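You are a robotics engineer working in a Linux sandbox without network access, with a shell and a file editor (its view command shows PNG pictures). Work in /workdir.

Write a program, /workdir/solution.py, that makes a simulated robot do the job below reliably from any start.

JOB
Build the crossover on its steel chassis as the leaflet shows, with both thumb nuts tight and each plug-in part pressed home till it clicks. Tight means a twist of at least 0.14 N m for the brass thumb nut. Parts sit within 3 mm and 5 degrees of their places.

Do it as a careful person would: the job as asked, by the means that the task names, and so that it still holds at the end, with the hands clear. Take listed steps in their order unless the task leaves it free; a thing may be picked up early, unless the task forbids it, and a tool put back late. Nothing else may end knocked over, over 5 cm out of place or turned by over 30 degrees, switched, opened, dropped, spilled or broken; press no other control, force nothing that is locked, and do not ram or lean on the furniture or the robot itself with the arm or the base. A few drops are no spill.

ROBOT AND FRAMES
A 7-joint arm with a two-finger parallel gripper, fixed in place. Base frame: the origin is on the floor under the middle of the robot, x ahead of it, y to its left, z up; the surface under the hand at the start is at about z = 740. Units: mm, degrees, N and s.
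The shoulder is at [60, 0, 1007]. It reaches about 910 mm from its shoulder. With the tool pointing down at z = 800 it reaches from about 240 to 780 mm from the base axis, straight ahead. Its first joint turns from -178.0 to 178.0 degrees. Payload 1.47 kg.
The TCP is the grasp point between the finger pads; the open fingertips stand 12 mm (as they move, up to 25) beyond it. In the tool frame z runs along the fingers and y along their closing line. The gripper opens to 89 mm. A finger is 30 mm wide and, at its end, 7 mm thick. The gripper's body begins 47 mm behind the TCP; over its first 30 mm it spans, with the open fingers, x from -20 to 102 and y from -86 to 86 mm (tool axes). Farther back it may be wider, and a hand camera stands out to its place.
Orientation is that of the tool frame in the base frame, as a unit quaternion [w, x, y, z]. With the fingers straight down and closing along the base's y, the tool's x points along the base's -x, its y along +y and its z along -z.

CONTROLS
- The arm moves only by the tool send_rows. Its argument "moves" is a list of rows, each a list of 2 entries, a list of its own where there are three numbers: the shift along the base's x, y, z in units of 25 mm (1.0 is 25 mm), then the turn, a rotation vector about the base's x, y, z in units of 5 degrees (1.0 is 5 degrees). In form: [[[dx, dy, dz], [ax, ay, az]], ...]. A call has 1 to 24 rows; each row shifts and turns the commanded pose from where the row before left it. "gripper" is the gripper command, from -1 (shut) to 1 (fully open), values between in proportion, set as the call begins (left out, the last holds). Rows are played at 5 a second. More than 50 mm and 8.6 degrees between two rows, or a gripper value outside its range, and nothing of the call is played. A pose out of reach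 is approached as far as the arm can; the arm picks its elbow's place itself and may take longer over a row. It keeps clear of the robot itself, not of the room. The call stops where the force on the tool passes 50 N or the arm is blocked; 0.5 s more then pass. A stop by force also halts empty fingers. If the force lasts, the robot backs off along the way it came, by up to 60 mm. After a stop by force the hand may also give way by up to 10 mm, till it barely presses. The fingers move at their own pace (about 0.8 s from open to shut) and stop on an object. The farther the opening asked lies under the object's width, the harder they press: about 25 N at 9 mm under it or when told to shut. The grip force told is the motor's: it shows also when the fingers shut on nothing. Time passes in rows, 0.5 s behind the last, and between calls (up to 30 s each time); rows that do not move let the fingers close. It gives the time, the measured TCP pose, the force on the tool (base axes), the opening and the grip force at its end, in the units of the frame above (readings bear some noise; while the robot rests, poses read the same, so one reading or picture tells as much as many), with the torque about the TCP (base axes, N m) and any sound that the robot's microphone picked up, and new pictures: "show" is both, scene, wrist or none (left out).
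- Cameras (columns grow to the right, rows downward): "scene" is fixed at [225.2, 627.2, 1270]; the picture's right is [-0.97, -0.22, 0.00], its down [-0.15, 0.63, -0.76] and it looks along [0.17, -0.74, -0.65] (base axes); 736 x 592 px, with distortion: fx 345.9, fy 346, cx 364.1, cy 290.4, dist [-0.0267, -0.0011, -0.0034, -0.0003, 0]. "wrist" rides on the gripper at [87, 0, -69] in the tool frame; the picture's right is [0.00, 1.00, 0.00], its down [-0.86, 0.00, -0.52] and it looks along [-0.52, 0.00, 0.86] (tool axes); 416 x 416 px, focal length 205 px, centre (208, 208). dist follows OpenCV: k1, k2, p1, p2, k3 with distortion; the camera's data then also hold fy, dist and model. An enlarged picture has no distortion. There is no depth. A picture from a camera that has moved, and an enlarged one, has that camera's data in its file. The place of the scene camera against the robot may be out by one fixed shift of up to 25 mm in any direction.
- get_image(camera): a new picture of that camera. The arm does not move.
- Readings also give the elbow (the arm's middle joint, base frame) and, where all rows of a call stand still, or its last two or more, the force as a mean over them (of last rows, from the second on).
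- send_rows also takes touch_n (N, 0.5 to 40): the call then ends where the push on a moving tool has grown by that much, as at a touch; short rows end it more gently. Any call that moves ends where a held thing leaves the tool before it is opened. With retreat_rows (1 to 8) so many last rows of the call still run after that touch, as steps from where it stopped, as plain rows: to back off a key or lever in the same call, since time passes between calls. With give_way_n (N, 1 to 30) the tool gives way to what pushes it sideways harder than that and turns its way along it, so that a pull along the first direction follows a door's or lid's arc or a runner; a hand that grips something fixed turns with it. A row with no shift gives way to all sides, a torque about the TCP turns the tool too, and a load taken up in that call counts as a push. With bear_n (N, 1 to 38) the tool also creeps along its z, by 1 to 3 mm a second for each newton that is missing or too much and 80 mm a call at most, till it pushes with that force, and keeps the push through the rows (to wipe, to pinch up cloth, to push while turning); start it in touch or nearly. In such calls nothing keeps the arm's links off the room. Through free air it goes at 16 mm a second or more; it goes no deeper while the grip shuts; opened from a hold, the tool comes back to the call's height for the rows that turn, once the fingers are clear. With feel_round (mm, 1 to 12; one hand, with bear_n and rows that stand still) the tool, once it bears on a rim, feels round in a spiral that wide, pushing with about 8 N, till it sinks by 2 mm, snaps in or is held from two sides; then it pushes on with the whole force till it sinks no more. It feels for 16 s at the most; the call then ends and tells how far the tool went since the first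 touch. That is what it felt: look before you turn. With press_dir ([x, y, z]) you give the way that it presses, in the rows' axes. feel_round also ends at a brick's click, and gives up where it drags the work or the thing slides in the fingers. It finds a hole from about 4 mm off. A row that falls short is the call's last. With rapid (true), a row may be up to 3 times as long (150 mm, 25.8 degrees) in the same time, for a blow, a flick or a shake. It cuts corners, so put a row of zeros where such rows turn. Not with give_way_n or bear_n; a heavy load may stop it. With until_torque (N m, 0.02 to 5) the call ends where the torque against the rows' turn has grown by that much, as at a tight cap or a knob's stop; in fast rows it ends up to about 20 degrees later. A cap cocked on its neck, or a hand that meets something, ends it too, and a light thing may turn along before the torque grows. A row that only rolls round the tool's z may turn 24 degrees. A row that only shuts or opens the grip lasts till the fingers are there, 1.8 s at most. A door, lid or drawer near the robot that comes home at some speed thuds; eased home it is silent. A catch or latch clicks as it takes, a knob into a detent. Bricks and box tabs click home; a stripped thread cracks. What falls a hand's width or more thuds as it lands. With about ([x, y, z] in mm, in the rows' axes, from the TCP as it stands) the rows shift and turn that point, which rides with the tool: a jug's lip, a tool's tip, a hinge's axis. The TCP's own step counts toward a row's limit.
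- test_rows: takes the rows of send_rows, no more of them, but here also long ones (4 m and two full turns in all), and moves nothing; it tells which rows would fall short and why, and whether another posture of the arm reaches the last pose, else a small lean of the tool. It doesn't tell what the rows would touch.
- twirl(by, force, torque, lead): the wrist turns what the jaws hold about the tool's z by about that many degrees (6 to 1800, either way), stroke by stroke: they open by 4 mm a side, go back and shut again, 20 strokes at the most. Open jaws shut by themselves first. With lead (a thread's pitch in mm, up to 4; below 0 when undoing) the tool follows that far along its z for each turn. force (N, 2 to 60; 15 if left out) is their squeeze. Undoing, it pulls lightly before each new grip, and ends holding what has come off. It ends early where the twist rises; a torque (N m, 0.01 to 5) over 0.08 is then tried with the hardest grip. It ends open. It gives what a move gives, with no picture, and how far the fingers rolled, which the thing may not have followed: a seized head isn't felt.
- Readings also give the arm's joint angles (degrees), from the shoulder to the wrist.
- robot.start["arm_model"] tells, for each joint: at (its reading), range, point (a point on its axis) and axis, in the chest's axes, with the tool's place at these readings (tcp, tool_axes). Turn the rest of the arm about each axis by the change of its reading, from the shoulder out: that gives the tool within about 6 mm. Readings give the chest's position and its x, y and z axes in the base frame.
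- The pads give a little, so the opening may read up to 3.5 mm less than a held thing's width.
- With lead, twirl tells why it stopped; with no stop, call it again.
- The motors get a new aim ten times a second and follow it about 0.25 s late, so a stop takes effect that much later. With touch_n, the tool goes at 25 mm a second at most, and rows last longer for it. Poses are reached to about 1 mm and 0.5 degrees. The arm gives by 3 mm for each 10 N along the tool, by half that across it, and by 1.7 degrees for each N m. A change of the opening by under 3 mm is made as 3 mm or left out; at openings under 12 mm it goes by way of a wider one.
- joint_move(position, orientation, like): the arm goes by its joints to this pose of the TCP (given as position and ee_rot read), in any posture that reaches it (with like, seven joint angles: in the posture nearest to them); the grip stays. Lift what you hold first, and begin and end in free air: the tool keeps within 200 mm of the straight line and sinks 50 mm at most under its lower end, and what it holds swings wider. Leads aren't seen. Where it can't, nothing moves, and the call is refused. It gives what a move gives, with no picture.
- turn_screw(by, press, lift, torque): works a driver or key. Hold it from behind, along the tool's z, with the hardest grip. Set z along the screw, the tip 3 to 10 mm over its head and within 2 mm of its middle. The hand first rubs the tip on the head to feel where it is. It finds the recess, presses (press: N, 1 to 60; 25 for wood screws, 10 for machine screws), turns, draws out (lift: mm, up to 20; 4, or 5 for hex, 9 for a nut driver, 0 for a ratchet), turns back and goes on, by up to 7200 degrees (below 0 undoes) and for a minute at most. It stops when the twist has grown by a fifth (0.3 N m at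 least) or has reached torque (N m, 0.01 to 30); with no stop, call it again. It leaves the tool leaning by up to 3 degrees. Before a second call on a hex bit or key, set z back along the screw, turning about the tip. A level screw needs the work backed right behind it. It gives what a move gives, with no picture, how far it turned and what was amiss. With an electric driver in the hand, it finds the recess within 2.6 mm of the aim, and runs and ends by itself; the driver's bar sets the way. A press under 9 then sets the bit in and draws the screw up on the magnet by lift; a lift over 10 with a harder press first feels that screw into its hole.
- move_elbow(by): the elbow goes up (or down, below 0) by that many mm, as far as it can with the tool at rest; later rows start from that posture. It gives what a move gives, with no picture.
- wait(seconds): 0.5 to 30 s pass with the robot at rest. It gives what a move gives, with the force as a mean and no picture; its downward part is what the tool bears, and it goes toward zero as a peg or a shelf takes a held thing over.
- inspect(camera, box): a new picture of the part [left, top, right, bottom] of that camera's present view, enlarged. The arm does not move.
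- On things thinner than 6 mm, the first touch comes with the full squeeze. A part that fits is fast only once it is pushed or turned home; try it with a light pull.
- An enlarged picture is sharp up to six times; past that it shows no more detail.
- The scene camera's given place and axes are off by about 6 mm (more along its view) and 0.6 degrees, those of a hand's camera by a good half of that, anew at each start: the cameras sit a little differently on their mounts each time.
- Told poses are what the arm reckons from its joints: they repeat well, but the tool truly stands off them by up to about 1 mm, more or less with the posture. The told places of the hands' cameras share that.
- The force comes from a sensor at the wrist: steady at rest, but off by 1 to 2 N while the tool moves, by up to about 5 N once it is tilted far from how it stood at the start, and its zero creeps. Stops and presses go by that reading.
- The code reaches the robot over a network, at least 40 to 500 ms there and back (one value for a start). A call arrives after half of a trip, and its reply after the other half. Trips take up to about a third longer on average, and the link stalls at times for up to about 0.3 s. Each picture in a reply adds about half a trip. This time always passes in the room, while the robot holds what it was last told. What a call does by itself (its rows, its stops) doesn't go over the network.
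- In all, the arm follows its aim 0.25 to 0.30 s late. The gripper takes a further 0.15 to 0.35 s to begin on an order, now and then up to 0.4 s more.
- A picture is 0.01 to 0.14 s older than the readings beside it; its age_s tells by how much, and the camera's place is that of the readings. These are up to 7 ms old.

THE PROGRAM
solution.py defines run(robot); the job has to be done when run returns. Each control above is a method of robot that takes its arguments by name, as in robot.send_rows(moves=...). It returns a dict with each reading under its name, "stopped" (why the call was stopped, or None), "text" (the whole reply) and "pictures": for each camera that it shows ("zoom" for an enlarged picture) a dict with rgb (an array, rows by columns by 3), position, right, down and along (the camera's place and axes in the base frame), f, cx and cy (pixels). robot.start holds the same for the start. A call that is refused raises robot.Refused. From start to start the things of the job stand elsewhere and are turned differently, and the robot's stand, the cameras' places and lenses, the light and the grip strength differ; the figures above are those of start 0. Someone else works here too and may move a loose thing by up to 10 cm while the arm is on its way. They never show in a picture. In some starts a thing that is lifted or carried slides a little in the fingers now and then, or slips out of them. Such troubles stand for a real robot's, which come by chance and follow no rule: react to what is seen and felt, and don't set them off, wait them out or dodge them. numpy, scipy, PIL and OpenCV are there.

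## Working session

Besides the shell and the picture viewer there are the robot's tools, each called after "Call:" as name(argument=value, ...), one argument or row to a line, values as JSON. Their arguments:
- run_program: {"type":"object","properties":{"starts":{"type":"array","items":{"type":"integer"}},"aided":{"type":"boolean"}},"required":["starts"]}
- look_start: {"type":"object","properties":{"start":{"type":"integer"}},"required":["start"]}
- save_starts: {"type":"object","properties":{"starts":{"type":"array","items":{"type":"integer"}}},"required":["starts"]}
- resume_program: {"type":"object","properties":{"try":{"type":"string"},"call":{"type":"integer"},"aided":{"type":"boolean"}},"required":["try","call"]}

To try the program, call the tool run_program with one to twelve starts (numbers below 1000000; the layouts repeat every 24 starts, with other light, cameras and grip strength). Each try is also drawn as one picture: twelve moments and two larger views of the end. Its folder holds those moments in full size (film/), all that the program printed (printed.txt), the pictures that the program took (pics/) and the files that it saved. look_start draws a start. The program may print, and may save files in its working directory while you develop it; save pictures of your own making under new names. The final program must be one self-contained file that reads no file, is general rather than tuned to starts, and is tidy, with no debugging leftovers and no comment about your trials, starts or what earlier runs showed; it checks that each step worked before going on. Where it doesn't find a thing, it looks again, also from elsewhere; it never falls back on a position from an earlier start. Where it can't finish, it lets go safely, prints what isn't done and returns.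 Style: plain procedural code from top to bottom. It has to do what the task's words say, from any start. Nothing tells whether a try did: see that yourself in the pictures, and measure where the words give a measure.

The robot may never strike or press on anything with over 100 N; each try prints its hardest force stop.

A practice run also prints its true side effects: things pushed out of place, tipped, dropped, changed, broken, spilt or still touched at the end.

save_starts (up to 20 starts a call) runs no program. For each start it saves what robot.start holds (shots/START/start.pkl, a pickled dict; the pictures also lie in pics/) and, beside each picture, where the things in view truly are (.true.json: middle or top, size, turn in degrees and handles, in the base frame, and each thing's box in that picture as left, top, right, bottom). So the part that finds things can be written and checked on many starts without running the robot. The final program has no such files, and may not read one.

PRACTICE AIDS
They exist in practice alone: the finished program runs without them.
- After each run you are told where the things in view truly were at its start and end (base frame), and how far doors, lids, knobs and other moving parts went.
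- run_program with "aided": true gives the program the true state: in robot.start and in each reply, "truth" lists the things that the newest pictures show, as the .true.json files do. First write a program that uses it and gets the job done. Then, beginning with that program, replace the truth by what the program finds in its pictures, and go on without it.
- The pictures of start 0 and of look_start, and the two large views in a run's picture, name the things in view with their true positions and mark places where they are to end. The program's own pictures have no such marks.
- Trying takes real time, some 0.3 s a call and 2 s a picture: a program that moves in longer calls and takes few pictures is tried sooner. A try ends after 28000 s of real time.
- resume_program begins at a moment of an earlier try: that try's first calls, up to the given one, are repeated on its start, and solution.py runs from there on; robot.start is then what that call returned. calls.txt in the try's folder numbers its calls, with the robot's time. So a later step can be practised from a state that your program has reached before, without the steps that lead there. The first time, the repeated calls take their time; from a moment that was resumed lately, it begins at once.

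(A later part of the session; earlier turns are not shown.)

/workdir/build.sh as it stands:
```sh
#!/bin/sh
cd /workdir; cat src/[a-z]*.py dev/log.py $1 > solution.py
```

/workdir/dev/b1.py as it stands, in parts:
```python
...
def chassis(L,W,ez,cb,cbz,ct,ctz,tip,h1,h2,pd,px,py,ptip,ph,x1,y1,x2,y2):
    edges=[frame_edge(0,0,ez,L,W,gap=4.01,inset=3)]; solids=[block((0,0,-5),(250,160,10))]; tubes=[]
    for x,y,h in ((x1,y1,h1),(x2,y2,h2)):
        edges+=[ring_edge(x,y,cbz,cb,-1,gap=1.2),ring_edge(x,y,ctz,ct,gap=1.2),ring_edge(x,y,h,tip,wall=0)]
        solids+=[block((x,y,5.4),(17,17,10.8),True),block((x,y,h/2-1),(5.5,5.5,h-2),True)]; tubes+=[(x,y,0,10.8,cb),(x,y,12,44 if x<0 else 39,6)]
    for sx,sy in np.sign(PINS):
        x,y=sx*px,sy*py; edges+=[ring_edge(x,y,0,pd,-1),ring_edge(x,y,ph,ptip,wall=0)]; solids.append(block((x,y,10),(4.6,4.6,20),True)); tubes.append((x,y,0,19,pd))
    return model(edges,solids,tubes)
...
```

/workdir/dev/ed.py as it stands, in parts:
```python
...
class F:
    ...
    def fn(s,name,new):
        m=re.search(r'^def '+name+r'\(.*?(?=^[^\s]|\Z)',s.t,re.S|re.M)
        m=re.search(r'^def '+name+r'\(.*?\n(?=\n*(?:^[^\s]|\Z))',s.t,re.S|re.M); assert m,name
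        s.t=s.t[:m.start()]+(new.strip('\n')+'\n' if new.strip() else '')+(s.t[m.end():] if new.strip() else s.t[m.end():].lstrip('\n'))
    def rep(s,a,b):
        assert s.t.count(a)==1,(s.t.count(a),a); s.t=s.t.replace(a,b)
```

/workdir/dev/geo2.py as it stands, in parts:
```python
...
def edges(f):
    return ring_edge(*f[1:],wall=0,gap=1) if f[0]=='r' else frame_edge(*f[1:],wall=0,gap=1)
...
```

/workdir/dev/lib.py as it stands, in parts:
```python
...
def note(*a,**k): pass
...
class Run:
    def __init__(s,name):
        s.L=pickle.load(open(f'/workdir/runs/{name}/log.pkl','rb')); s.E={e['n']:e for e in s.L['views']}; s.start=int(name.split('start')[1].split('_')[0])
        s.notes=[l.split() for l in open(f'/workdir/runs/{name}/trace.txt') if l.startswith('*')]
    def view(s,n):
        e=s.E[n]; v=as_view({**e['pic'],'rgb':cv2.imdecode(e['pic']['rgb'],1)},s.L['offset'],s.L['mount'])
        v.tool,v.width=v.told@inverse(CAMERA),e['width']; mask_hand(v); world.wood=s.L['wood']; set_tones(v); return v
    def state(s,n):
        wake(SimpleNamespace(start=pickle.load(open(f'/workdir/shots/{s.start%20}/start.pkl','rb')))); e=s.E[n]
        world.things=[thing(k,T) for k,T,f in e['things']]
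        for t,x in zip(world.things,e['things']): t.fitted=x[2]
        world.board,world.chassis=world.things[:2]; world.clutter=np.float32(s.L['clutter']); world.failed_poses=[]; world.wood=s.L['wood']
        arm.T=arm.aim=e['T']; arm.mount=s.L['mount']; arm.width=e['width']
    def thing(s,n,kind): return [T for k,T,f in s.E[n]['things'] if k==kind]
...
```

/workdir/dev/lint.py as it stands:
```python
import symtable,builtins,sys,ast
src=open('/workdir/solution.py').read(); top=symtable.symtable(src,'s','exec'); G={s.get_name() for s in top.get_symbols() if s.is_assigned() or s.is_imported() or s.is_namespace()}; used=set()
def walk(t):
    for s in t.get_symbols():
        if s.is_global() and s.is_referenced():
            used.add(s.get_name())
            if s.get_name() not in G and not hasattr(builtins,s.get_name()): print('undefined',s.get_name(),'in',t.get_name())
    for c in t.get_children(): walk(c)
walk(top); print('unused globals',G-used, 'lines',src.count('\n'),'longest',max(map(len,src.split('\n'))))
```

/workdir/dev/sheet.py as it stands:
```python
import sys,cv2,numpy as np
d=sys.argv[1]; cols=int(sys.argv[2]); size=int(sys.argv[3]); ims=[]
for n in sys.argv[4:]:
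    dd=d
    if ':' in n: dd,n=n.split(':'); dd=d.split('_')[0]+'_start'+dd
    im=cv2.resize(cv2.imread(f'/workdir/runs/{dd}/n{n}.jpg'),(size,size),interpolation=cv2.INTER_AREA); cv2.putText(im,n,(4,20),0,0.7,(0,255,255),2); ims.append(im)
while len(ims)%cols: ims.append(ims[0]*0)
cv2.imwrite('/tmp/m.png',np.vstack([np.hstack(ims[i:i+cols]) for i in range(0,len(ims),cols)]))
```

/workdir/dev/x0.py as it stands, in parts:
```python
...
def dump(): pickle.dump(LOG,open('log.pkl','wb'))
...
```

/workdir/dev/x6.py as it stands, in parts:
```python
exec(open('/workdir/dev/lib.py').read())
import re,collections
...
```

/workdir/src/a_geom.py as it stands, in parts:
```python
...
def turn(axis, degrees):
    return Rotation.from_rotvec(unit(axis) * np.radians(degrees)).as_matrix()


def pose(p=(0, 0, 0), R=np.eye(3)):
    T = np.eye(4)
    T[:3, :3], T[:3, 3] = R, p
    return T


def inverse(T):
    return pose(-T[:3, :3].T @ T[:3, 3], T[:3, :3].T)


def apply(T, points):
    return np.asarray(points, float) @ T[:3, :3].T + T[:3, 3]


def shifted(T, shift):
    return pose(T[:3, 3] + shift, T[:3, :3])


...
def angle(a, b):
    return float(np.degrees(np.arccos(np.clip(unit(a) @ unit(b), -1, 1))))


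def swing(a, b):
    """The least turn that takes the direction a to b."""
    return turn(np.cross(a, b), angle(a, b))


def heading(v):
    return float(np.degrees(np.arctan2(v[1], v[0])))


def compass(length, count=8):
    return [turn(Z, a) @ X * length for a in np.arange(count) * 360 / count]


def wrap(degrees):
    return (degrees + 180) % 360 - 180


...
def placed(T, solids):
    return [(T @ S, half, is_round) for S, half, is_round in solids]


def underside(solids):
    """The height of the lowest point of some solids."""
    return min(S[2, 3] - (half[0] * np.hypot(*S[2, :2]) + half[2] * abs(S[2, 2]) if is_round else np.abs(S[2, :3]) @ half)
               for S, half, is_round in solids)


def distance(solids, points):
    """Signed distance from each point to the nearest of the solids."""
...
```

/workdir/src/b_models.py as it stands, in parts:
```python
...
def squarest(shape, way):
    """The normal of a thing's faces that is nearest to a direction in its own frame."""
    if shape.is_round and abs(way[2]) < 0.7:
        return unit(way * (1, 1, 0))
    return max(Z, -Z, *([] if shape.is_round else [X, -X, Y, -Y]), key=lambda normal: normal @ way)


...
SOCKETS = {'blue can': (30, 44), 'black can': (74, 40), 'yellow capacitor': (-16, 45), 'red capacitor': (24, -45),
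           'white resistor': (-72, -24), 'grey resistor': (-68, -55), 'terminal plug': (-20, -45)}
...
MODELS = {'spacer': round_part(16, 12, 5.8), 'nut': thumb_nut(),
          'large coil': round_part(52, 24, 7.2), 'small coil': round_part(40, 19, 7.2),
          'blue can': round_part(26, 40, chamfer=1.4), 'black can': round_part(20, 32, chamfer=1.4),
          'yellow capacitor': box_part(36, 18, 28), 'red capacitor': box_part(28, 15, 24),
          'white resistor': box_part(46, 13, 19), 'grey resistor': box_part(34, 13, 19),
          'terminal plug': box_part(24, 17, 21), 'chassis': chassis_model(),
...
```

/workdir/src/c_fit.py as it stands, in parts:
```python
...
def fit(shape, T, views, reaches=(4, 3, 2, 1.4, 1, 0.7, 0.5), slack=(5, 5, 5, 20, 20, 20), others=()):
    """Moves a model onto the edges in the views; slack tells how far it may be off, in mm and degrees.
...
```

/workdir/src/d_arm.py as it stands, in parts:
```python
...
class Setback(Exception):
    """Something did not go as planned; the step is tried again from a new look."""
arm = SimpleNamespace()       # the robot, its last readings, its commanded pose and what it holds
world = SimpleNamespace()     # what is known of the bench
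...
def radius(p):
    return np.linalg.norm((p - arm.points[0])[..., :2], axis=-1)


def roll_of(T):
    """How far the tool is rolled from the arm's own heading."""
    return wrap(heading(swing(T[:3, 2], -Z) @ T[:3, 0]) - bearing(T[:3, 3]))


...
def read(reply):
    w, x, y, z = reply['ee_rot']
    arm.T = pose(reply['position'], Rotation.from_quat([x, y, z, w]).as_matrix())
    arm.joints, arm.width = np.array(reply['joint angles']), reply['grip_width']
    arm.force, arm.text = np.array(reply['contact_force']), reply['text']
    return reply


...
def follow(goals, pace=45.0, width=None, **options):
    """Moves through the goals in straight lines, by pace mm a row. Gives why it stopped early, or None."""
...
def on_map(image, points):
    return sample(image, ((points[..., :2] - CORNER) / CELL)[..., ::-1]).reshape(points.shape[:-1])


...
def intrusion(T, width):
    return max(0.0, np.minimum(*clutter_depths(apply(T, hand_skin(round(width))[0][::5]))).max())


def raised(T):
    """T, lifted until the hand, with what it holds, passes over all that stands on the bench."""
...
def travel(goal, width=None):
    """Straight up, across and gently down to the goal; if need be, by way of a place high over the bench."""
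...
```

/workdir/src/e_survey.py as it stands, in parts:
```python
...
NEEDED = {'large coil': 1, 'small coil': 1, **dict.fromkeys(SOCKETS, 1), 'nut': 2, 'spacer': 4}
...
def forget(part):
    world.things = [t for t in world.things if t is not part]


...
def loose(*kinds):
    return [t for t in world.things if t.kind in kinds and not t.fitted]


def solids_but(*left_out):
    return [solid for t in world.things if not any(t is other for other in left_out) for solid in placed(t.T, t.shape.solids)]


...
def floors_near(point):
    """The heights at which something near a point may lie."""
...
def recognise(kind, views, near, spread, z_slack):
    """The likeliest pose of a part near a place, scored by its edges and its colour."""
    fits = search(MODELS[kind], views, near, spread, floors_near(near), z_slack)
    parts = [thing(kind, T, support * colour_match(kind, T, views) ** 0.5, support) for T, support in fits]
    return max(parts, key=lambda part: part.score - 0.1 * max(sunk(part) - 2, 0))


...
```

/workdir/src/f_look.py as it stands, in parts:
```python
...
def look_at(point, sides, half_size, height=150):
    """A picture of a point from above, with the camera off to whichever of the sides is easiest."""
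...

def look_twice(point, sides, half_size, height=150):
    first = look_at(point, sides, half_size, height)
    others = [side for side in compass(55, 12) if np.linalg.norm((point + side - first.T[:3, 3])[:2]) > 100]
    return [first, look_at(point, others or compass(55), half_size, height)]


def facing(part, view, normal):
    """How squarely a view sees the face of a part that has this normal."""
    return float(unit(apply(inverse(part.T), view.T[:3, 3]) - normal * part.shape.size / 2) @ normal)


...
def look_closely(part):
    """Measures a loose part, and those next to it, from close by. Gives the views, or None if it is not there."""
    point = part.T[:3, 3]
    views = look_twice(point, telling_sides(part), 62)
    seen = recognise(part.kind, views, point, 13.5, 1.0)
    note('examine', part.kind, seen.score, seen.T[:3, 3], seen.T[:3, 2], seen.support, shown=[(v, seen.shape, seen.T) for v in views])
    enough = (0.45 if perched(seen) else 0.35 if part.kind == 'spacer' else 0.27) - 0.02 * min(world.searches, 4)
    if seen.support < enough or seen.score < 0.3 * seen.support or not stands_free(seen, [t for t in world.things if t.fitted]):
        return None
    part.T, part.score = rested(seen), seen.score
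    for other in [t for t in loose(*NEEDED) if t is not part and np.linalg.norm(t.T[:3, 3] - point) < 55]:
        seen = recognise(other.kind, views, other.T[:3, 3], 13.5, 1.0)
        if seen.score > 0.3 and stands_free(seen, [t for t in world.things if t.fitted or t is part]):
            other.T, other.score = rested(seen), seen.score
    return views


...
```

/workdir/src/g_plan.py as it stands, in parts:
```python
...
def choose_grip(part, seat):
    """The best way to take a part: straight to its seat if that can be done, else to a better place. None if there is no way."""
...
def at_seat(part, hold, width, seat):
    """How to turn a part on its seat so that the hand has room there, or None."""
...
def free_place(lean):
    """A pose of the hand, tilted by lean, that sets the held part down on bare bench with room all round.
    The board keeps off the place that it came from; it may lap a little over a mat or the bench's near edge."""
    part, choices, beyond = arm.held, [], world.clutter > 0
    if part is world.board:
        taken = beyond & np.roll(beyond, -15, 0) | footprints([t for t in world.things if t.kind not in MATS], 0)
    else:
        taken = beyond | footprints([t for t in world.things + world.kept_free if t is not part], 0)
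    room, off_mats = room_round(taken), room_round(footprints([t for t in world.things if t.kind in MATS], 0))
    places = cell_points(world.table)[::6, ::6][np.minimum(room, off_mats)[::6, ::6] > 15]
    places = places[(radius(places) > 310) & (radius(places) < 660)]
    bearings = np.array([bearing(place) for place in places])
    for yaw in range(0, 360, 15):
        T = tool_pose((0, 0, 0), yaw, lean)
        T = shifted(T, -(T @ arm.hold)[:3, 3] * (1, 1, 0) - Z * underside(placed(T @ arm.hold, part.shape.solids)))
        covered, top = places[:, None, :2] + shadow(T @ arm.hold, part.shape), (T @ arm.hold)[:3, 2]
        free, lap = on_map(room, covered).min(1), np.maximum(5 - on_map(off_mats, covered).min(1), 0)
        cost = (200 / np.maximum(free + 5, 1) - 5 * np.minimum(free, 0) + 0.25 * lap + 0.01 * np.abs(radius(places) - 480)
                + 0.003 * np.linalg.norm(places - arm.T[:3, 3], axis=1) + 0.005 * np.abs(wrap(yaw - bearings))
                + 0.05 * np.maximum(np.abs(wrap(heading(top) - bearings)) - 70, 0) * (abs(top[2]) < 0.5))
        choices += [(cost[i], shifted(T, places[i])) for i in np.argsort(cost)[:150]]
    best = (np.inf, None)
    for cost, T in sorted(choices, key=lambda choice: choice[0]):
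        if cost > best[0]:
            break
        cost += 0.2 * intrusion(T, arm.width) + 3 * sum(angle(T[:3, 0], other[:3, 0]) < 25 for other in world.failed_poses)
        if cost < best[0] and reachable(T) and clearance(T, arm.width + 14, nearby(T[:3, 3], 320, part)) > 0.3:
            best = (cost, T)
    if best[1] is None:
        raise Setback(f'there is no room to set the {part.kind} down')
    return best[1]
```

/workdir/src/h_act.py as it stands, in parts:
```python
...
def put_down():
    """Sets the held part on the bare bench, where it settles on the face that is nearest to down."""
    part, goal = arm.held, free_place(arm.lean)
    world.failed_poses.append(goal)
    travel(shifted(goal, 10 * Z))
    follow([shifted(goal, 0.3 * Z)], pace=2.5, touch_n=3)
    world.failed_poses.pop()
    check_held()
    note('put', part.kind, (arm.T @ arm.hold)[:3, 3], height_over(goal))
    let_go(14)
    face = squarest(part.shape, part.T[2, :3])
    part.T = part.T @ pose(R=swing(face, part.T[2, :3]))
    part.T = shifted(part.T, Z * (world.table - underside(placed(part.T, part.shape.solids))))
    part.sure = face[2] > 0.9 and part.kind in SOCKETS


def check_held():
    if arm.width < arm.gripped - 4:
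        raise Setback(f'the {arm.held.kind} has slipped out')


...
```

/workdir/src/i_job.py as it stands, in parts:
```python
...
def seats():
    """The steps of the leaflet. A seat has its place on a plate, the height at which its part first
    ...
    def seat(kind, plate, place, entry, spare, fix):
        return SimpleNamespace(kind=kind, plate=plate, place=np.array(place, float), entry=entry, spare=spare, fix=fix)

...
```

```bash
cd /workdir; for s in 27 48 52 56 63 64 65; do echo == $s; grep '^\*' runs/017_start$s/trace.txt | grep -B4 -A1 -E 'SETBACK.*(askew|did not close|met some)' | grep -vE ' (home|down|plate|pressed) ' | cut -c1-140; done
```

```text
== 27
* 569 plan red capacitor [0.00 0.00 1.00] 3.2 True 0 -75.4 0.00
* 573 hover red capacitor 0.88 [-0.10 0.13 -0.00] pic[125]
* 575 grip red capacitor 0.40 [0.19 0.32 0.22]
* 582 hold red capacitor 0.65 [-0.33 0.02 -0.31] [-0.00 6.9 0.00] pic[126]
* 582 SETBACK the red capacitor sits askew in the fingers
* 587 put red capacitor [408.1 332.0 752.4] 0.36
== 48
* 679 examine grey resistor 0.40 [531.3 -217.4 748.7] [0.97 0.21 0.15] 0.43 pic[153, 154]
* 679 plan grey resistor [0.97 0.21 0.15] 19.2 False 62.0 36.8 0.71
* 683 hover grey resistor 0.42 [0.74 1.04 -0.00] pic[155]
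* 685 grip grey resistor -34.0 [0.88 0.63 0.86]
* 687 SETBACK the fingers did not close on the grey resistor as they should
* 693 examine grey resistor 0.46 [530.6 -214.5 746.0] [0.98 0.21 -0.04] 0.52 pic[156, 157]
--
* 784 plan terminal plug [-0.10 0.01 1.00] 2.67 True 0 13.7 5.5
* 788 hover terminal plug 0.69 [0.56 -0.06 -0.00] pic[174]
* 790 grip terminal plug -0.30 [0.19 -0.20 -0.70]
* 797 hold terminal plug 0.83 [-0.31 -0.00 -0.09] [-0.00 -5.9 0.00] pic[175]
* 797 SETBACK the terminal plug sits askew in the fingers
* 802 put terminal plug [432.1 295.9 752.7] 2.21
== 52
* 380 plan nut [-0.09 -0.06 0.99] 1.67 True 0 7.4 6.1
* 384 hover nut 0.51 [-0.10 0.15 0.00] pic[96]
* 386 grip nut 0.20 [-0.47 0.28 0.35]
* 392 hold nut 0.52 [0.01 0.02 0.37] [0.00 -6.4 0.00] pic[97]
* 392 SETBACK the nut sits askew in the fingers
* 397 put nut [432.0 308.0 747.8] 1.25
--
* 802 plan terminal plug [0.08 0.01 1.00] 2.92 True 0 -40.4 4.5
* 806 hover terminal plug 0.69 [-0.58 0.53 0.00] pic[182]
* 808 grip terminal plug -0.40 [-0.04 0.23 0.28]
* 815 hold terminal plug 0.68 [2.79 -0.01 -2.59] [0.00 7.1 -0.00] pic[183]
* 815 SETBACK the terminal plug sits askew in the fingers
* 820 put terminal plug [432.3 308.6 752.2] 1.72
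--
* 880 plan terminal plug [0.07 0.01 1.00] 2.90 True 0 -39.5 4.1
* 884 hover terminal plug 0.70 [-0.66 0.26 0.00] pic[194]
* 886 grip terminal plug 0.00 [-0.13 0.36 -0.42]
* 893 hold terminal plug 0.68 [3.0 -0.01 -2.38] [0.00 6.6 -0.00] pic[195]
* 893 SETBACK the terminal plug sits askew in the fingers
* 898 put terminal plug [432.2 307.9 752.3] 1.75
== 56
* 197 examine spacer 0.45 [541.2 483.8 746.8] [0.00 -0.01 1.00] 0.62 pic[44, 45]
* 197 plan spacer [-0.00 0.00 1.00] 2.35 True 0 -34.5 0.00
* 201 hover spacer 0.71 [-0.61 0.30 0.00] pic[46]
* 203 SETBACK the fingers met something at the spacer: stopped in row 12: the force on the tool changed by as much as was asked; the command
* 209 examine spacer 0.36 [444.7 295.7 746.7] [-0.03 0.01 1.00] 0.43 pic[47, 48]
--
* 308 plan spacer [0.05 -0.07 1.00] 2.33 True 0 -5.5 4.9
* 312 hover spacer 0.60 [-0.54 0.68 0.00] pic[71]
* 314 grip spacer 0.00 [-0.26 0.32 -0.47]
* 321 hold spacer 0.72 [0.30 0.02 0.17] [-0.00 6.0 0.00] pic[72]
* 321 SETBACK the spacer sits askew in the fingers
* 326 put spacer [468.7 -111.9 747.2] 1.17
--
* 471 examine small coil 0.43 [762.3 -127.0 758.1] [-0.01 0.00 1.00] 0.52 pic[107, 108]
* 471 plan small coil [-0.00 0.00 1.00] 14.1 False 10.0 -1.11 10.0
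* 475 hover small coil 0.85 [0.54 0.81 0.00] pic[109]
* 477 grip small coil -40.0 [0.38 -0.21 0.40]
* 479 SETBACK the fingers did not close on the small coil as they should
* 485 examine small coil 0.01 [766.4 -139.6 771.1] [-0.94 -0.00 0.33] 0.03 pic[110, 111]
== 63
* 208 examine spacer 0.38 [507.0 456.3 746.1] [0.01 -0.01 1.00] 0.49 pic[54, 55]
* 208 plan spacer [-0.00 0.00 1.00] 2.03 True 0 2.07 0.00
* 212 hover spacer 0.88 [0.14 0.10 0.00] pic[56]
* 214 grip spacer -16.0 [-0.38 0.24 0.41]
* 216 SETBACK the fingers did not close on the spacer as they should
* 222 examine spacer 0.51 [481.9 527.3 746.2] [0.02 0.02 1.00] 0.66 pic[57, 58]
--
* 791 examine terminal plug 0.56 [582.5 -155.5 753.8] [-0.21 -0.07 0.97] 0.59 pic[184, 185]
* 791 plan terminal plug [0.21 0.07 -0.97] 28.0 False 61.3 59.9 18.0
* 795 hover terminal plug 0.31 [1.20 1.91 -0.00] pic[186]
* 797 grip terminal plug 5.4 [0.06 -0.82 -0.79]
* 799 SETBACK the fingers did not close on the terminal plug as they should
* 805 examine terminal plug 0.42 [581.6 -155.7 752.9] [0.68 -0.69 0.25] 0.46 pic[187, 188]
== 64
* 651 examine white resistor 0.43 [613.6 -290.4 756.4] [0.93 0.35 -0.13] 0.49 pic[141, 142]
* 651 plan white resistor [0.93 0.35 -0.13] 19.0 False 62.0 47.8 17.0
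* 655 hover white resistor 0.56 [0.10 0.37 -0.00] pic[143]
* 657 grip white resistor -46.0 [0.11 0.57 0.16]
* 659 SETBACK the fingers did not close on the white resistor as they should
* 665 examine white resistor 0.02 [628.1 -291.5 760.3] [-0.05 0.29 0.96] 0.08 pic[144, 145]
== 65
* 93 plan spacer [0.06 0.10 0.99] 2.35 True 0 2.07 6.6
* 97 hover spacer 0.56 [0.46 1.18 -0.00] pic[20]
* 99 grip spacer -0.30 [0.73 -0.63 -0.72]
* 106 hold spacer 0.60 [0.70 0.01 0.90] [0.00 6.4 -0.00] pic[21]
* 106 SETBACK the spacer sits askew in the fingers
* 111 put spacer [419.3 308.0 748.1] 2.13
--
* 589 examine red capacitor 0.55 [675.1 -96.0 755.2] [0.96 -0.26 0.05] 0.60 pic[129, 130]
* 589 plan red capacitor [-0.97 0.26 0.00] 25.8 False 0.00 -6.2 0.00
* 593 hover red capacitor 0.75 [-0.12 -0.44 -0.00] pic[131]
* 595 SETBACK the fingers met something at the red capacitor: stopped in row 12: the force on the tool changed by as much as was asked; the 
* 601 examine red capacitor 0.48 [675.3 -96.0 757.2] [0.96 -0.27 0.04] 0.56 pic[132, 133]
--
* 668 examine white resistor 0.36 [545.1 -62.3 756.4] [-0.08 -1.00 0.04] 0.38 pic[145, 146]
* 668 plan white resistor [0.08 1.00 -0.04] 18.8 False 62.0 89.8 25.6
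* 672 hover white resistor 0.35 [0.54 0.96 -0.00] pic[147]
* 674 grip white resistor -46.0 [0.44 -0.29 0.46]
* 676 SETBACK the fingers did not close on the white resistor as they should
* 682 examine white resistor 0.37 [556.8 -74.6 754.5] [0.33 0.94 -0.05] 0.44 pic[148, 149]
* 682 plan white resistor [0.33 0.94 -0.00] 18.5 False 62.0 77.9 9.0
* 686 hover white resistor 0.44 [0.07 -0.24 -0.00] pic[150]
* 688 SETBACK the fingers met something at the white resistor: stopped in row 12: the force on the tool changed by as much as was asked; the
* 694 examine white resistor 0.48 [564.1 -77.1 754.1] [0.34 0.94 -0.03] 0.54 pic[151, 152]
```

```bash
cd /workdir; cat > dev/x8.py <<'E'
exec(open('/workdir/dev/lib.py').read())
import re
for name in sys.argv[1:]:
    R=Run(name); L=[l for l in open(f'/workdir/runs/{name}/trace.txt') if l.startswith('*')]
    for i,l in enumerate(L):
        m=re.match(r'\* (\d+) examine (.+?) ([\d.]+) \[(.+?)\] \[(.+?)\] ([\d.]+)',l)
        if not m or float(m[6])<0.3: continue
        g=[x for x in L[i+1:i+3] if ' plan '+m[2] in x or ' examine ' in x]
        if not g or ' plan ' not in g[0]: continue
        ns=[k for k in R.E if k<=int(m[1])][-2:]; h=min(k for k in R.E if k>int(g[0].split()[1]))
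        p=np.array(m[4].split(),float); Ts=R.thing(h,m[2])
        if not Ts: continue
        T=min(Ts,key=lambda T:np.linalg.norm(T[:3,3]-p)); shape=MODELS[m[2]]
        up=T[2,:3]; face=squarest(shape,up); a=angle(face,up)
        if not 1<a<25: continue
        R.state(h); views=[R.view(k) for k in ns]
        flat=T@pose(R=swing(face,up)); fl=floors_near(T[:3,3]); out=[]
        s0=fit(shape,T,views,(1,0.7,0.5,0.5),(3,3,1,20,20,20))[1]
        for z in fl:
            G=shifted(flat,Z*(z-underside(placed(flat,shape.solids))))
            F,s=fit(shape,G,views,(3,2.5,2,1.5,1.2,1,0.7,0.5,0.5),(3,3,1,.05,.05,10)); out.append((s,z,np.linalg.norm((F-T)[:3,3])))
        hold=[x for x in L[i+1:i+6] if ' hold ' in x or 'SETBACK' in x or ' put ' in x]
        print(name[1:3]+'_'+name[9:],m[1],m[2][:9],T[:3,3].astype(int),'tilt %.0f'%a,len(fl),'s %.2f flat %.2f z%d d%.1f'%(s0,*max(out)),re.sub(r'.*\] \[','hold [',hold[0]).strip()[:22] if hold and ' hold ' in hold[0] else '',flush=True)
E
export OMP_NUM_THREADS=1 OPENBLAS_NUM_THREADS=1; ls runs | grep -E '^01[67]' | xargs -P2 -n 12 python3 dev/x8.py | sort -k3,3 | cut -c1-120
```

```text
16_25 629 black can [ 581 -144  754] tilt 21 2 s 0.38 flat 0.17 z749 d3.6 
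16_32 567 blue can [776  26 757] tilt 16 1 s 0.32 flat 0.24 z740 d4.4 
17_27 400 blue can [696  78 757] tilt 15 1 s 0.42 flat 0.26 z740 d3.4 
17_52 474 blue can [ 801 -161  758] tilt 17 1 s 0.43 flat 0.20 z740 d4.1 
16_29 818 grey resi [ 563 -212  755] tilt 5 1 s 0.49 flat 0.37 z748 d0.7 
16_33 711 grey resi [ 665 -200  756] tilt 5 1 s 0.35 flat 0.33 z748 d2.4 
16_40 838 grey resi [ 568 -168  756] tilt 5 1 s 0.53 flat 0.40 z749 d1.8 
16_41 743 grey resi [ 420 -147  747] tilt 5 1 s 0.59 flat 0.36 z740 d1.5 
17_48 679 grey resi [ 531 -217  748] tilt 8 2 s 0.41 flat 0.35 z740 d1.0 
17_65 762 grey resi [ 431 -159  747] tilt 4 1 s 0.52 flat 0.39 z740 d1.2 
17_65 870 grey resi [ 432 -159  747] tilt 4 1 s 0.59 flat 0.47 z740 d1.5 
16_25 457 nut [ 689 -239  748] tilt 20 2 s 0.48 flat 0.20 z740 d2.4 
16_26 500 nut [ 424 -285  747] tilt 5 1 s 0.43 flat 0.41 z740 d0.5 hold [-0.00 -1.39 -0.0
16_29 451 nut [ 723 -275  754] tilt 4 2 s 0.41 flat 0.36 z748 d0.5 
16_29 469 nut [ 432 -219  746] tilt 4 1 s 0.38 flat 0.27 z740 d0.5 hold [0.00 0.04 -0.00]
16_29 522 nut [ 430 -220  746] tilt 4 1 s 0.42 flat 0.38 z740 d0.3 hold [0.00 0.79 -0.00]
16_41 345 nut [ 567 -238  748] tilt 21 2 s 0.55 flat 0.21 z740 d2.6 
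16_41 400 nut [ 794 -220  748] tilt 20 1 s 0.44 flat 0.20 z740 d2.3 
16_41 420 nut [419 321 747] tilt 5 1 s 0.42 flat 0.40 z740 d0.2 hold [-0.00 0.18 0.00]
17_52 380 nut [431 307 747] tilt 6 1 s 0.32 flat 0.35 z740 d0.3 hold [0.00 -6.4 0.00] 
17_56 520 nut [ 550 -240  747] tilt 5 1 s 0.44 flat 0.38 z740 d0.5 hold [-0.00 0.31 0.00]
17_57 375 nut [ 714 -198  755] tilt 14 1 s 0.32 flat 0.37 z748 d2.1 
17_62 375 nut [ 774 -268  755] tilt 5 2 s 0.38 flat 0.33 z748 d0.6 
17_65 337 nut [ 567 -237  748] tilt 22 2 s 0.61 flat 0.19 z740 d2.6 
17_65 389 nut [ 794 -218  748] tilt 21 2 s 0.56 flat 0.17 z740 d1.8 
16_29 705 red capac [ 622 -219  756] tilt 4 1 s 0.55 flat 0.39 z748 d1.2 
17_56 767 red capac [ 479 -147  748] tilt 4 1 s 0.42 flat 0.33 z740 d1.0 
17_62 547 red capac [ 567 -209  757] tilt 11 1 s 0.42 flat 0.36 z748 d1.8 
16_29 408 small coi [ 795 -168  754] tilt 16 2 s 0.50 flat 0.20 z740 d3.9 
16_33 375 small coi [ 791 -159  754] tilt 17 2 s 0.53 flat 0.14 z748 d1.3 
17_27 263 small coi [792 -74 755] tilt 18 2 s 0.78 flat 0.18 z748 d1.5 
17_48 307 small coi [ 798 -175  754] tilt 15 2 s 0.64 flat 0.19 z748 d1.6 
17_52 315 small coi [796 -98 754] tilt 14 2 s 0.52 flat 0.18 z740 d3.6 
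17_57 296 small coi [ 790 -159  755] tilt 18 2 s 0.44 flat 0.17 z740 d5.5 
17_67 365 small coi [ 839 -130  755] tilt 21 2 s 0.55 flat 0.16 z740 d5.3 
16_29 158 spacer [595 298 754] tilt 6 1 s 0.42 flat 0.51 z748 d1.1 hold [-0.00 -6.6 -0.00
16_29 199 spacer [603 437 754] tilt 6 2 s 0.43 flat 0.50 z748 d0.6 hold [0.00 -0.76 0.00]
16_29 228 spacer [419 320 747] tilt 10 1 s 0.45 flat 0.46 z740 d1.6 
16_29 246 spacer [418 318 746] tilt 6 1 s 0.39 flat 0.52 z740 d1.7 hold [0.00 6.8 -0.00] 
16_29 96 spacer [579 529 754] tilt 6 1 s 0.50 flat 0.53 z748 d1.0 
16_33 182 spacer [420 320 746] tilt 5 1 s 0.49 flat 0.48 z740 d0.6 hold [-0.00 -5.8 -0.00
16_36 84 spacer [523 397 746] tilt 4 1 s 0.49 flat 0.48 z740 d0.5 hold [0.00 1.43 -0.00]
17_48 109 spacer [528 265 746] tilt 7 1 s 0.48 flat 0.46 z740 d0.4 
17_52 145 spacer [530 387 747] tilt 12 1 s 0.38 flat 0.48 z740 d1.5 
17_56 170 spacer [581 355 746] tilt 4 1 s 0.38 flat 0.35 z740 d1.2 hold [-0.00 1.34 0.00]
17_56 308 spacer [ 468 -124  746] tilt 5 1 s 0.47 flat 0.36 z740 d0.2 hold [-0.00 6.0 0.00] 
17_56 349 spacer [ 470 -112  747] tilt 8 1 s 0.44 flat 0.39 z740 d0.7 
17_56 367 spacer [ 467 -111  747] tilt 10 1 s 0.39 flat 0.50 z740 d1.1 
17_65 93 spacer [418 306 746] tilt 7 1 s 0.42 flat 0.50 z740 d1.2 hold [0.00 6.4 -0.00] 
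16_25 906 terminal  [ 669 -169  758] tilt 5 1 s 0.33 flat 0.27 z749 d1.5 
16_25 964 terminal  [592 180 779] tilt 13 1 s 0.35 flat 0.36 z766 d3.5 
16_39 817 terminal  [ 582 -155  753] tilt 13 2 s 0.48 flat 0.15 z740 d2.4 
17_48 784 terminal  [ 430 -207  751] tilt 6 1 s 0.44 flat 0.39 z740 d1.3 hold [-0.00 -5.9 0.00]
17_52 780 terminal  [ 548 -116  758] tilt 11 2 s 0.39 flat 0.29 z748 d2.1 
17_52 802 terminal  [431 304 751] tilt 5 1 s 0.43 flat 0.48 z740 d0.8 hold [0.00 7.1 -0.00] 
17_52 831 terminal  [432 308 751] tilt 14 1 s 0.40 flat 0.14 z740 d2.4 
17_52 880 terminal  [431 306 751] tilt 4 1 s 0.47 flat 0.40 z740 d0.4 hold [0.00 6.6 -0.00] 
17_63 791 terminal  [ 582 -155  753] tilt 13 2 s 0.56 flat 0.18 z740 d2.4 
17_63 805 terminal  [ 581 -155  753] tilt 19 2 s 0.47 flat 0.18 z748 d3.4 
16_25 791 white res [574 -60 751] tilt 13 1 s 0.51 flat 0.20 z740 d4.0 
16_26 736 white res [ 620 -214  755] tilt 5 1 s 0.52 flat 0.32 z748 d0.9 
16_29 770 white res [ 528 -108  750] tilt 11 1 s 0.44 flat 0.18 z740 d2.9 
16_38 602 white res [ 561 -146  756] tilt 8 1 s 0.44 flat 0.31 z748 d1.7 
17_27 623 white res [540 -74 753] tilt 18 2 s 0.58 flat 0.28 z740 d6.0 
17_48 632 white res [ 573 -128  755] tilt 5 1 s 0.47 flat 0.41 z748 d0.8 
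17_56 817 white res [ 717 -200  757] tilt 11 1 s 0.41 flat 0.29 z749 d2.6 
17_64 651 white res [ 613 -290  756] tilt 7 1 s 0.52 flat 0.39 z749 d0.8 
17_65 668 white res [545 -62 757] tilt 6 2 s 0.38 flat 0.37 z748 d3.0 
16_29 654 yellow ca [ 527 -161  753] tilt 12 1 s 0.43 flat 0.16 z740 d3.3 
16_40 677 yellow ca [ 532 -255  753] tilt 14 2 s 0.51 flat 0.25 z749 d3.2 
16_41 548 yellow ca [ 526 -159  753] tilt 14 2 s 0.53 flat 0.25 z740 d3.4 
17_36 532 yellow ca [ 524 -211  753] tilt 14 1 s 0.54 flat 0.25 z740 d2.1 
17_56 700 yellow ca [658 -89 759] tilt 5 1 s 0.45 flat 0.46 z749 d1.3 
17_64 537 yellow ca [ 532 -254  754] tilt 14 2 s 0.54 flat 0.27 z749 d2.5 
17_65 541 yellow ca [ 526 -158  753] tilt 14 2 s 0.55 flat 0.27 z740 d4.3 
```

```bash
cd /workdir; grep -E '^(\* )?59[3-5] ' runs/017_start65/trace.txt | cut -c1-220;  grep -E '^(\* )?20[1-3] ' runs/017_start56/trace.txt | cut -c1-220; python3 dev/sheet.py 017_start65 4 420 129 131 145 146 147 150 56:44 56:46
```

```text
* 593 hover red capacitor 0.75 [-0.12 -0.44 -0.00] pic[131]
594 1341.5 send_rows {'moves': 12, 'touch_n': 4} p[675.3, -96.6, 781.0] f[-0.2, 0.0, 1.3] m[-0.03, -0.06, -0.01] w38.3 j[-7, 42, -2, 88, 2, 50, 5] ["stopped in row 12: the force on the tool changed by as much as was aske
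595 1343.1 send_rows {'moves': 4} p[675.1, -96.8, 825.7] f[-0.1, 0.3, 0.1] m[-0.07, -0.03, -0.02] w38.3 j[-7, 38, -2, 87, 1, 55, 6] 
* 595 SETBACK the fingers met something at the red capacitor: stopped in row 12: the force on the tool changed by as much as was asked; the commanded pose now lies on the row's line, as far along as the tool got
* 201 hover spacer 0.71 [-0.61 0.30 0.00] pic[46]
202 302.0 send_rows {'moves': 12, 'touch_n': 4} p[540.9, 484.8, 771.3] f[-0.5, -0.7, 2.1] m[0.05, 0.01, 0.0] w25.5 j[45, 56, 1, 65, -1, 59, 35] ["stopped in row 12: the force on the tool changed by as much as was asked; 
203 303.4 send_rows {'moves': 4} p[540.9, 484.4, 816.2] f[0.0, -0.3, -0.3] m[0.03, 0.0, 0.0] w25.5 j[45, 52, 1, 64, -1, 64, 35] 
* 203 SETBACK the fingers met something at the spacer: stopped in row 12: the force on the tool changed by as much as was asked; the commanded pose now lies on the row's line, as far along as the tool got
```

View /tmp/m.png

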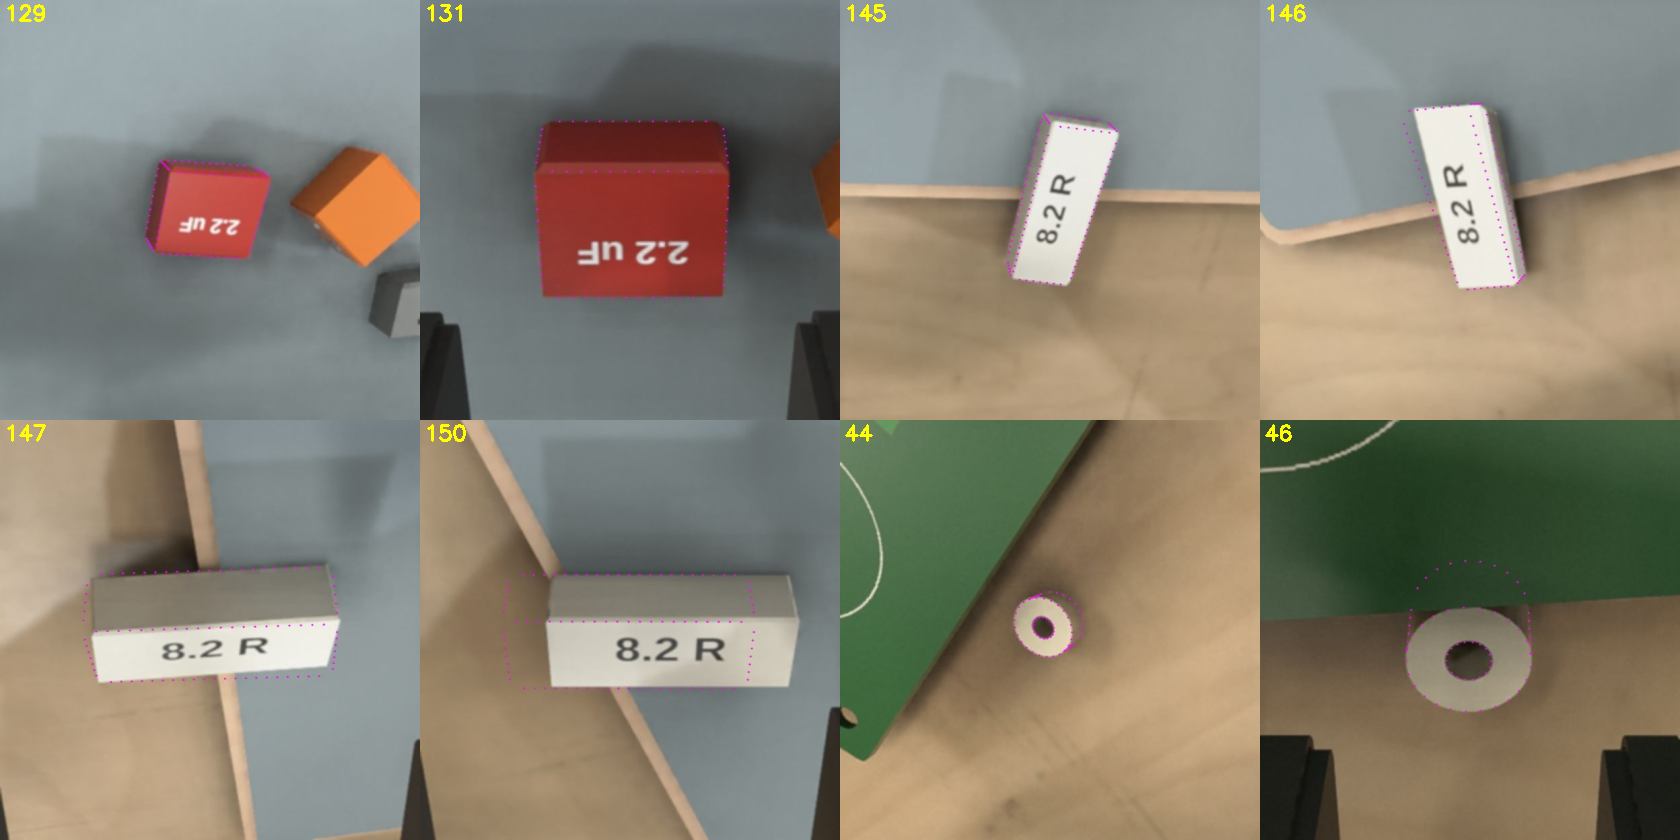

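```bash
cd /workdir; python3 - <<'E'
import sys; sys.path.insert(0,'/workdir/dev')
from ed import F
with F('f_look.py') as f:
    f.fn('look_twice','''
def look_twice(point, sides, half_size, height=150):
    """Two pictures of a point, from as far apart as the arm allows."""
    first = look_at(point, sides, half_size, height)
    others = [side for side in compass(55, 12) if np.linalg.norm((point + side - first.T[:3, 3])[:2]) > 100]
    try:
        return [first, look_at(point, others, half_size, height)]
    except Setback:
        return [first, look_at(point, compass(70), half_size, height + 25)]
''')
    f.fn('rested','''
def on_floor(shape, T):
    """A pose set exactly on the bench or the mat, if it is near that height."""
    gaps = np.array(floors_near(T[:3, 3])) - underside(placed(T, shape.solids))
    gap = gaps[np.abs(gaps).argmin()]
    return shifted(T, Z * gap * (abs(gap) < 3.2))


def rested(part, views):
    """A part's pose, laid flat unless the pictures clearly show that it leans; shadows can feign a slight lean."""
    up = part.T[2, :3]
    face = squarest(part.shape, up)
    flat = on_floor(part.shape, part.T @ pose(R=swing(face, up)))
    if 4 < angle(face, up) < 15:
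        flat, support = fit(part.shape, flat, views, (1.5, 1, 0.7, 0.5, 0.5), (3, 3, 1, 0.05, 0.05, 10))
        if support > part.support - (0.25 if angle(face, up) < 9 else 0.05):
            return on_floor(part.shape, flat)
    return flat if angle(face, up) <= 4 else on_floor(part.shape, part.T)
''')
    f.rep("""    seen = recognise(part.kind, views, point, 13.5, 1.0)
""","""    seen = recognise(part.kind, views, point, 13.5, 1.0)
    if np.linalg.norm((seen.T - part.T)[:2, 3]) > 7:
        seen = max(seen, recognise(part.kind, views, seen.T[:3, 3], 13.5, 1.0), key=lambda t: t.score)
""")
    f.rep("part.T, part.score = rested(seen), seen.score","part.T, part.score = rested(seen, views), seen.score")
    f.rep("other.T, other.score = rested(seen), seen.score","other.T, other.score = rested(seen, views), seen.score")
with F('g_plan.py') as f:
    f.rep('''    The board keeps off the place that it came from; it may lap a little over a mat or the bench's near edge."""''','''    A part on its side wants its top away from the robot and clear of clutter, as the hand will come from there.
    The board keeps off the place that it came from; it may lap a little over a mat or the bench's near edge."""''')
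    f.rep("""                + 0.003 * np.linalg.norm(places - arm.T[:3, 3], axis=1) + 0.005 * np.abs(wrap(yaw - bearings))
                + 0.05 * np.maximum(np.abs(wrap(heading(top) - bearings)) - 70, 0) * (abs(top[2]) < 0.5))
""","""                + 0.003 * np.linalg.norm(places - arm.T[:3, 3], axis=1) + 0.005 * np.abs(wrap(yaw - bearings)))
        if abs(top[2]) < 0.5:
            cost += 0.05 * np.maximum(np.abs(wrap(heading(top) - bearings)) - 70, 0)
            cost += 0.1 * np.maximum(on_map(world.clutter, places[:, None] + 130 * top)[:, 0] + 40, 0)
        for other in world.failed_poses:
            cost += 3 * (angle(T[:3, 0], other[:3, 0]) < 25) + 3 * (np.linalg.norm(places - other[:3, 3], axis=1) < 70)
""")
    f.rep("cost += 0.2 * intrusion(T, arm.width) + 3 * sum(angle(T[:3, 0], other[:3, 0]) < 25 for other in world.failed_poses)","cost += 0.2 * intrusion(T, arm.width)")
with F('h_act.py') as f:
    f.rep('''where it settles on the face that is nearest to down."""
    part, goal = arm.held, free_place(arm.lean)''','''where it settles on the face that is nearest to down.
    If that leaves it as it was, the pose counts as one that has failed."""
    part, was, goal = arm.held, arm.held.T, free_place(arm.lean)''')
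    f.rep("""touch_n=3)
    world.failed_poses.pop()
    check_held()""","""touch_n=3)
    check_held()""")
    f.rep("""    part.sure = face[2] > 0.9 and part.kind in SOCKETS
""","""    part.sure = face[2] > 0.9 and part.kind in SOCKETS
    if np.linalg.norm((part.T - was)[:2, 3]) > 30 or angle(part.T[:3, 2], was[:3, 2]) > 20:
        world.failed_poses.pop()
""")
E
python3 dev/lint.py; python3 - <<'E'
exec(open('/workdir/dev/lib.py').read())
R=Run('017_start65'); R.state(748); part=loose('grey resistor')[0]; seat=[s for s in seats() if s.kind=='grey resistor'][0]
for i in range(4):
    plan=choose_grip(part,seat); print('plan',plan.cost,plan.direct,plan.lean,roll_of(plan.T))
    if plan.direct: break
    arm.held,arm.hold,arm.T,arm.width=part,inverse(plan.T)@part.T,plan.T,plan.width
    G=free_place(plan.lean); part.T=G@arm.hold; arm.held=None
    face=squarest(part.shape,part.T[2,:3]); part.T=on_floor(part.shape,part.T@pose(R=swing(face,part.T[2,:3]))); print(part.T[:3,3],part.T[:3,2])
E
ls dev; sed -n 1,40p dev/x2.py
```

```text
unused globals set() lines 1851 longest 284
plan 25.80369066496171 False -1.9895196601282805e-13 12.813510940610541
[ 432.  -148.   746.5] [0.71 0.71 0.  ]
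plan 18.340404122199377 False 62.0 65.15290534073392
[ 432.  -160.   749.5] [ 0. -0.  1.]
plan 2.9522779921452402 True 0 8.25249057254868
b1.py
b2.py
b3.py
b4.py
c1.py
c4.pkl
close.pkl
data.py
ed.py
f1.py
f2.py
f3.py
f4.py
f5.py
f6.py
fits.pkl
geo1.py
geo2.py
geo3.py
geo4.py
k1.py
k2.py
lib.py
lint.py
log.py
m1.py
m2.py
mock.py
mont.py
mounts.pkl
mounts_c.pkl
mounts_f.pkl
p1.py
p2.py
s1.py
s2.py
sheet.py
stats.py
t1.py
t2.py
t3.py
truth.py
u.py
v1.py
v2.py
v3.py
x0.py
x1.py
x2.py
x3.py
x4.py
x5.py
x6.py
x7.py
x8.py
exec(open('/workdir/dev/lib.py').read())
import re
for name in sys.argv[1:]:
    R=Run(name); L=[l for l in open(f'/workdir/runs/{name}/trace.txt') if l.startswith('*')]
    for i,l in enumerate(L):
        m=re.match(r'\* (\d+) hold (.+?) ([\d.]+) \[(.+?)\]',l)
        if not m: continue
        n=int(m[1]); kind=m[2]; n-=kind=='board'; e=R.E[n]; R.state(n); v=R.view(n); own=SimpleNamespace(**{**vars(v),'T':CAMERA@arm.mount}); fits=[]
        for x,z,by in itertools.product((0,3,-3),(0,3,6,-3),(0,7,-7)):
            T,s=fit(MODELS[kind],nudged(e['hold'],np.array([x,0,z,0,np.radians(by),0])),[own],(2,1.5,1,.7,.5,.5),(1,.2,1,.1,2,.1),finger_solids(arm.width))
            d=difference(e['hold'],T); fits.append((s,d[0],d[2],np.degrees(d[4])))
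        b=max(fits,key=lambda f:f[0]-0.02*np.hypot(f[1],f[2])-0.5*abs(np.radians(f[3])))
        nxt=[x.split()[2:5] for x in L[i+1:i+6] if re.search(' (down|pressed|felt|SETBACK) ',x)]
        if np.hypot(b[1],b[2])>1.3 or abs(b[3])>2 or fits[0][0]<0.4: print(name[2:].replace('start',''),n,kind[:8],'zero %.2f x%.1f z%.1f a%.1f'%fits[0],'| best %.2f x%.1f z%.1f a%.1f'%b,'|',' '.join(' '.join(x[:3 if x[0]=='pressed' else 2]) for x in nxt))
```

```bash
cd /workdir; cat > dev/inject.py <<'E'

import random
_line_up=line_up; DROPS={}; rnd=random.SystemRandom()
def line_up(seat):
    key=(seat.kind,tuple(seat.place))
    if key not in DROPS:
        DROPS[key]=rnd.random()<(0.5 if seat.kind=='board' else 0.3)
        spin=at_seat(arm.held,arm.hold,arm.width,seat)
        if DROPS[key] and spin is not None:
            goal=seat.plate.T@pose(seat.place,turn(Z,spin))@inverse(arm.hold)
            travel(raised(shifted(goal,(rnd.uniform(-70,10),rnd.uniform(-80,80),0))))
            note('INJECT',seat.kind,(arm.T@arm.hold)[:3,3])
            follow([arm.aim],width=arm.gripped+8)
            raise Setback('practice drop of the '+seat.kind)
    return _line_up(seat)
E
cat > dev/stress.py <<'E'
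exec(open('/workdir/dev/lib.py').read())
import random
rnd=np.random.default_rng(int(sys.argv[1])); names=[n.split('/')[-1] for n in glob.glob('/workdir/runs/01[67]_*')]; t0=time.time(); count=0
while time.time()-t0<float(sys.argv[2]):
    name=names[rnd.integers(len(names))]; R=Run(name); plans=[n for n in R.notes if n[2]=='plan' and n[3]!='board']
    for _ in range(4):
        n=int(plans[rnd.integers(len(plans))][1]); n=max(k for k in R.E if k<=n); R.state(n)
        S=seats(); seat=S[sum(t.fitted for t in world.things)-1]
        if not loose(seat.kind) or seat.kind=='board': continue
        part=loose(seat.kind)[0]; shape=part.shape; home=part.T[:3,3]
        for _ in range(200):
            p=home+np.r_[rnd.uniform(-75,75,2),0] if rnd.random()<0.6 else world.chassis.T[:3,3]+np.r_[rnd.uniform(-200,200,2),0]
            face=[np.eye(3),turn(X,180),turn(X,90),turn(Y,90)][rnd.integers(4)]; T=pose(p,turn(Z,rnd.uniform(0,360))@face)
            fl=floors_near(p); T=shifted(T,Z*(max(fl)-underside(placed(T,shape.solids))))
            pts=apply(T,shape.edges[:,0])+Z*0.8
            if len(fl)==1 and on_map(world.clutter,pts[None]).max()<-3 and distance(solids_but(part),pts).min()>0 and radius(p)<820: break
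        else: continue
        part.T=T; log=[]; T0=T; res='LOOP'
        for i in range(8):
            plan=choose_grip(part,seat)
            if not plan:
                gaps=sorted([(distance(placed(t.T,t.shape.solids),part.T[None,:3,3])[0],k,t) for k,t in enumerate(loose('board',*NEEDED)) if t is not part])
                o=next((t for g,k,t in gaps if g<80 and choose_grip(t,None)),None)
                if o is None: res='NOGRIP'; break
                if o is world.board: o.T=shifted(o.T,(0,0,-500))
                else: forget(o)
                log.append('room'); continue
            log.append('%.0f'%plan.cost)
            if plan.direct: res='ok'; break
            arm.held,arm.hold,arm.T,arm.width=part,inverse(plan.T)@part.T,plan.T,plan.width; was=part.T
            try: G=free_place(plan.lean)
            except Setback: res='NOPLACE'; break
            part.T=G@arm.hold; arm.held=None
            f=squarest(shape,part.T[2,:3]); part.T=on_floor(shape,part.T@pose(R=swing(f,part.T[2,:3])))
            if part.kind not in (*SOCKETS,'nut') and part.T[2,2]<0: part.T=part.T@pose(R=turn(X,180))
            if np.linalg.norm((part.T-was)[:2,3])<30 and angle(part.T[:3,2],was[:3,2])<20: world.failed_poses.append(G)
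        arm.held=None; count+=1
        print(res,name,n,part.kind,T0[:3,3].round(),T0[:3,2],'r%.0f'%radius(T0[:3,3]),'clut%.0f'%on_map(world.clutter,T0[None,None,:3,3])[0,0],log,flush=True)
        if res!='ok' or len(log)>4: pickle.dump((name,n,part.kind,T0),open(f'/tmp/case_{sys.argv[1]}_{count}.pkl','wb'))
E
export OMP_NUM_THREADS=1 OPENBLAS_NUM_THREADS=1; (nohup python3 dev/stress.py 1 3000 > /tmp/stress1.txt 2>&1 &); (nohup python3 dev/stress.py 2 3000 > /tmp/stress2.txt 2>&1 &); ./build.sh dev/inject.py; sleep 45; cat /tmp/stress1.txt
```

```text
ok 017_start57 451 blue can [481. 296. 760.] [0. 0. 1.] r515 clut-167 ['2']
ok 017_start57 316 small coil [ 407. -165.  750.] [0. 0. 1.] r384 clut-94 ['2']
ok 017_start57 141 spacer [516. 486. 746.] [ 0.  0. -1.] r667 clut-68 ['31', '20', '2']
ok 017_start57 72 spacer [641.  27. 758.] [-0.19 -0.98  0.  ] r582 clut-169 ['21', '2']
ok 016_start26 429 nut [ 439. -250.  751.] [-0.65  0.76  0.  ] r454 clut-129 ['25', '18', '2']
ok 016_start26 686 red capacitor [ 533. -354.  754.] [0.92 0.38 0.  ] r591 clut-65 ['17', '3']
ok 016_start26 464 nut [ 730. -105.  746.] [0. 0. 1.] r678 clut-88 ['1']
ok 016_start26 388 small coil [ 474. -226.  750.] [0. 0. 1.] r471 clut-162 ['2']
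NOGRIP 016_start33 453 nut [ 639. -178.  754.] [-0. -0. -1.] r606 clut-142 ['room', 'room', 'room', 'room', 'room', 'room']
ok 016_start33 635 red capacitor [ 569. -191.  762.] [ 0.97 -0.23  0.  ] r544 clut-125 ['16', '3']
ok 016_start33 684 white resistor [690.  19. 746.] [ 0.97 -0.24  0.  ] r630 clut-122 ['18', '3']
ok 016_start33 657 red capacitor [451. 251. 752.] [ 0.  0. -1.] r465 clut-140 ['28', '17', '3']
ok 016_start26 686 red capacitor [486. -23. 752.] [ 0. -0. -1.] r426 clut-173 ['29', '17', '3']
ok 016_start26 584 black can [512. -78. 756.] [ 0.  0. -1.] r459 clut-199 ['29', '17', '2']
ok 016_start26 130 spacer [ 697. -131.  746.] [0. 0. 1.] r650 clut-119 ['15']
ok 016_start26 388 small coil [ 413. -300.  760.] [0.77 0.64 0.  ] r463 clut-104 ['16', '2']
LOOP 016_start28 182 spacer [404. 280. 748.] [ 0.98 -0.18  0.  ] r444 clut-94 ['19', '14', '14', '14', '14', '14', '14', '14']
LOOP 016_start28 416 spacer [753. 270. 748.] [-0.49 -0.87  0.  ] r744 clut-83 ['27', '20', '14', '14', '14', '14', '14', '14']
LOOP 016_start28 434 spacer [637.  -2. 753.] [0. 0. 1.] r577 clut-198 ['14', '14', '14', '14', '14', '14', '14', '14']
```

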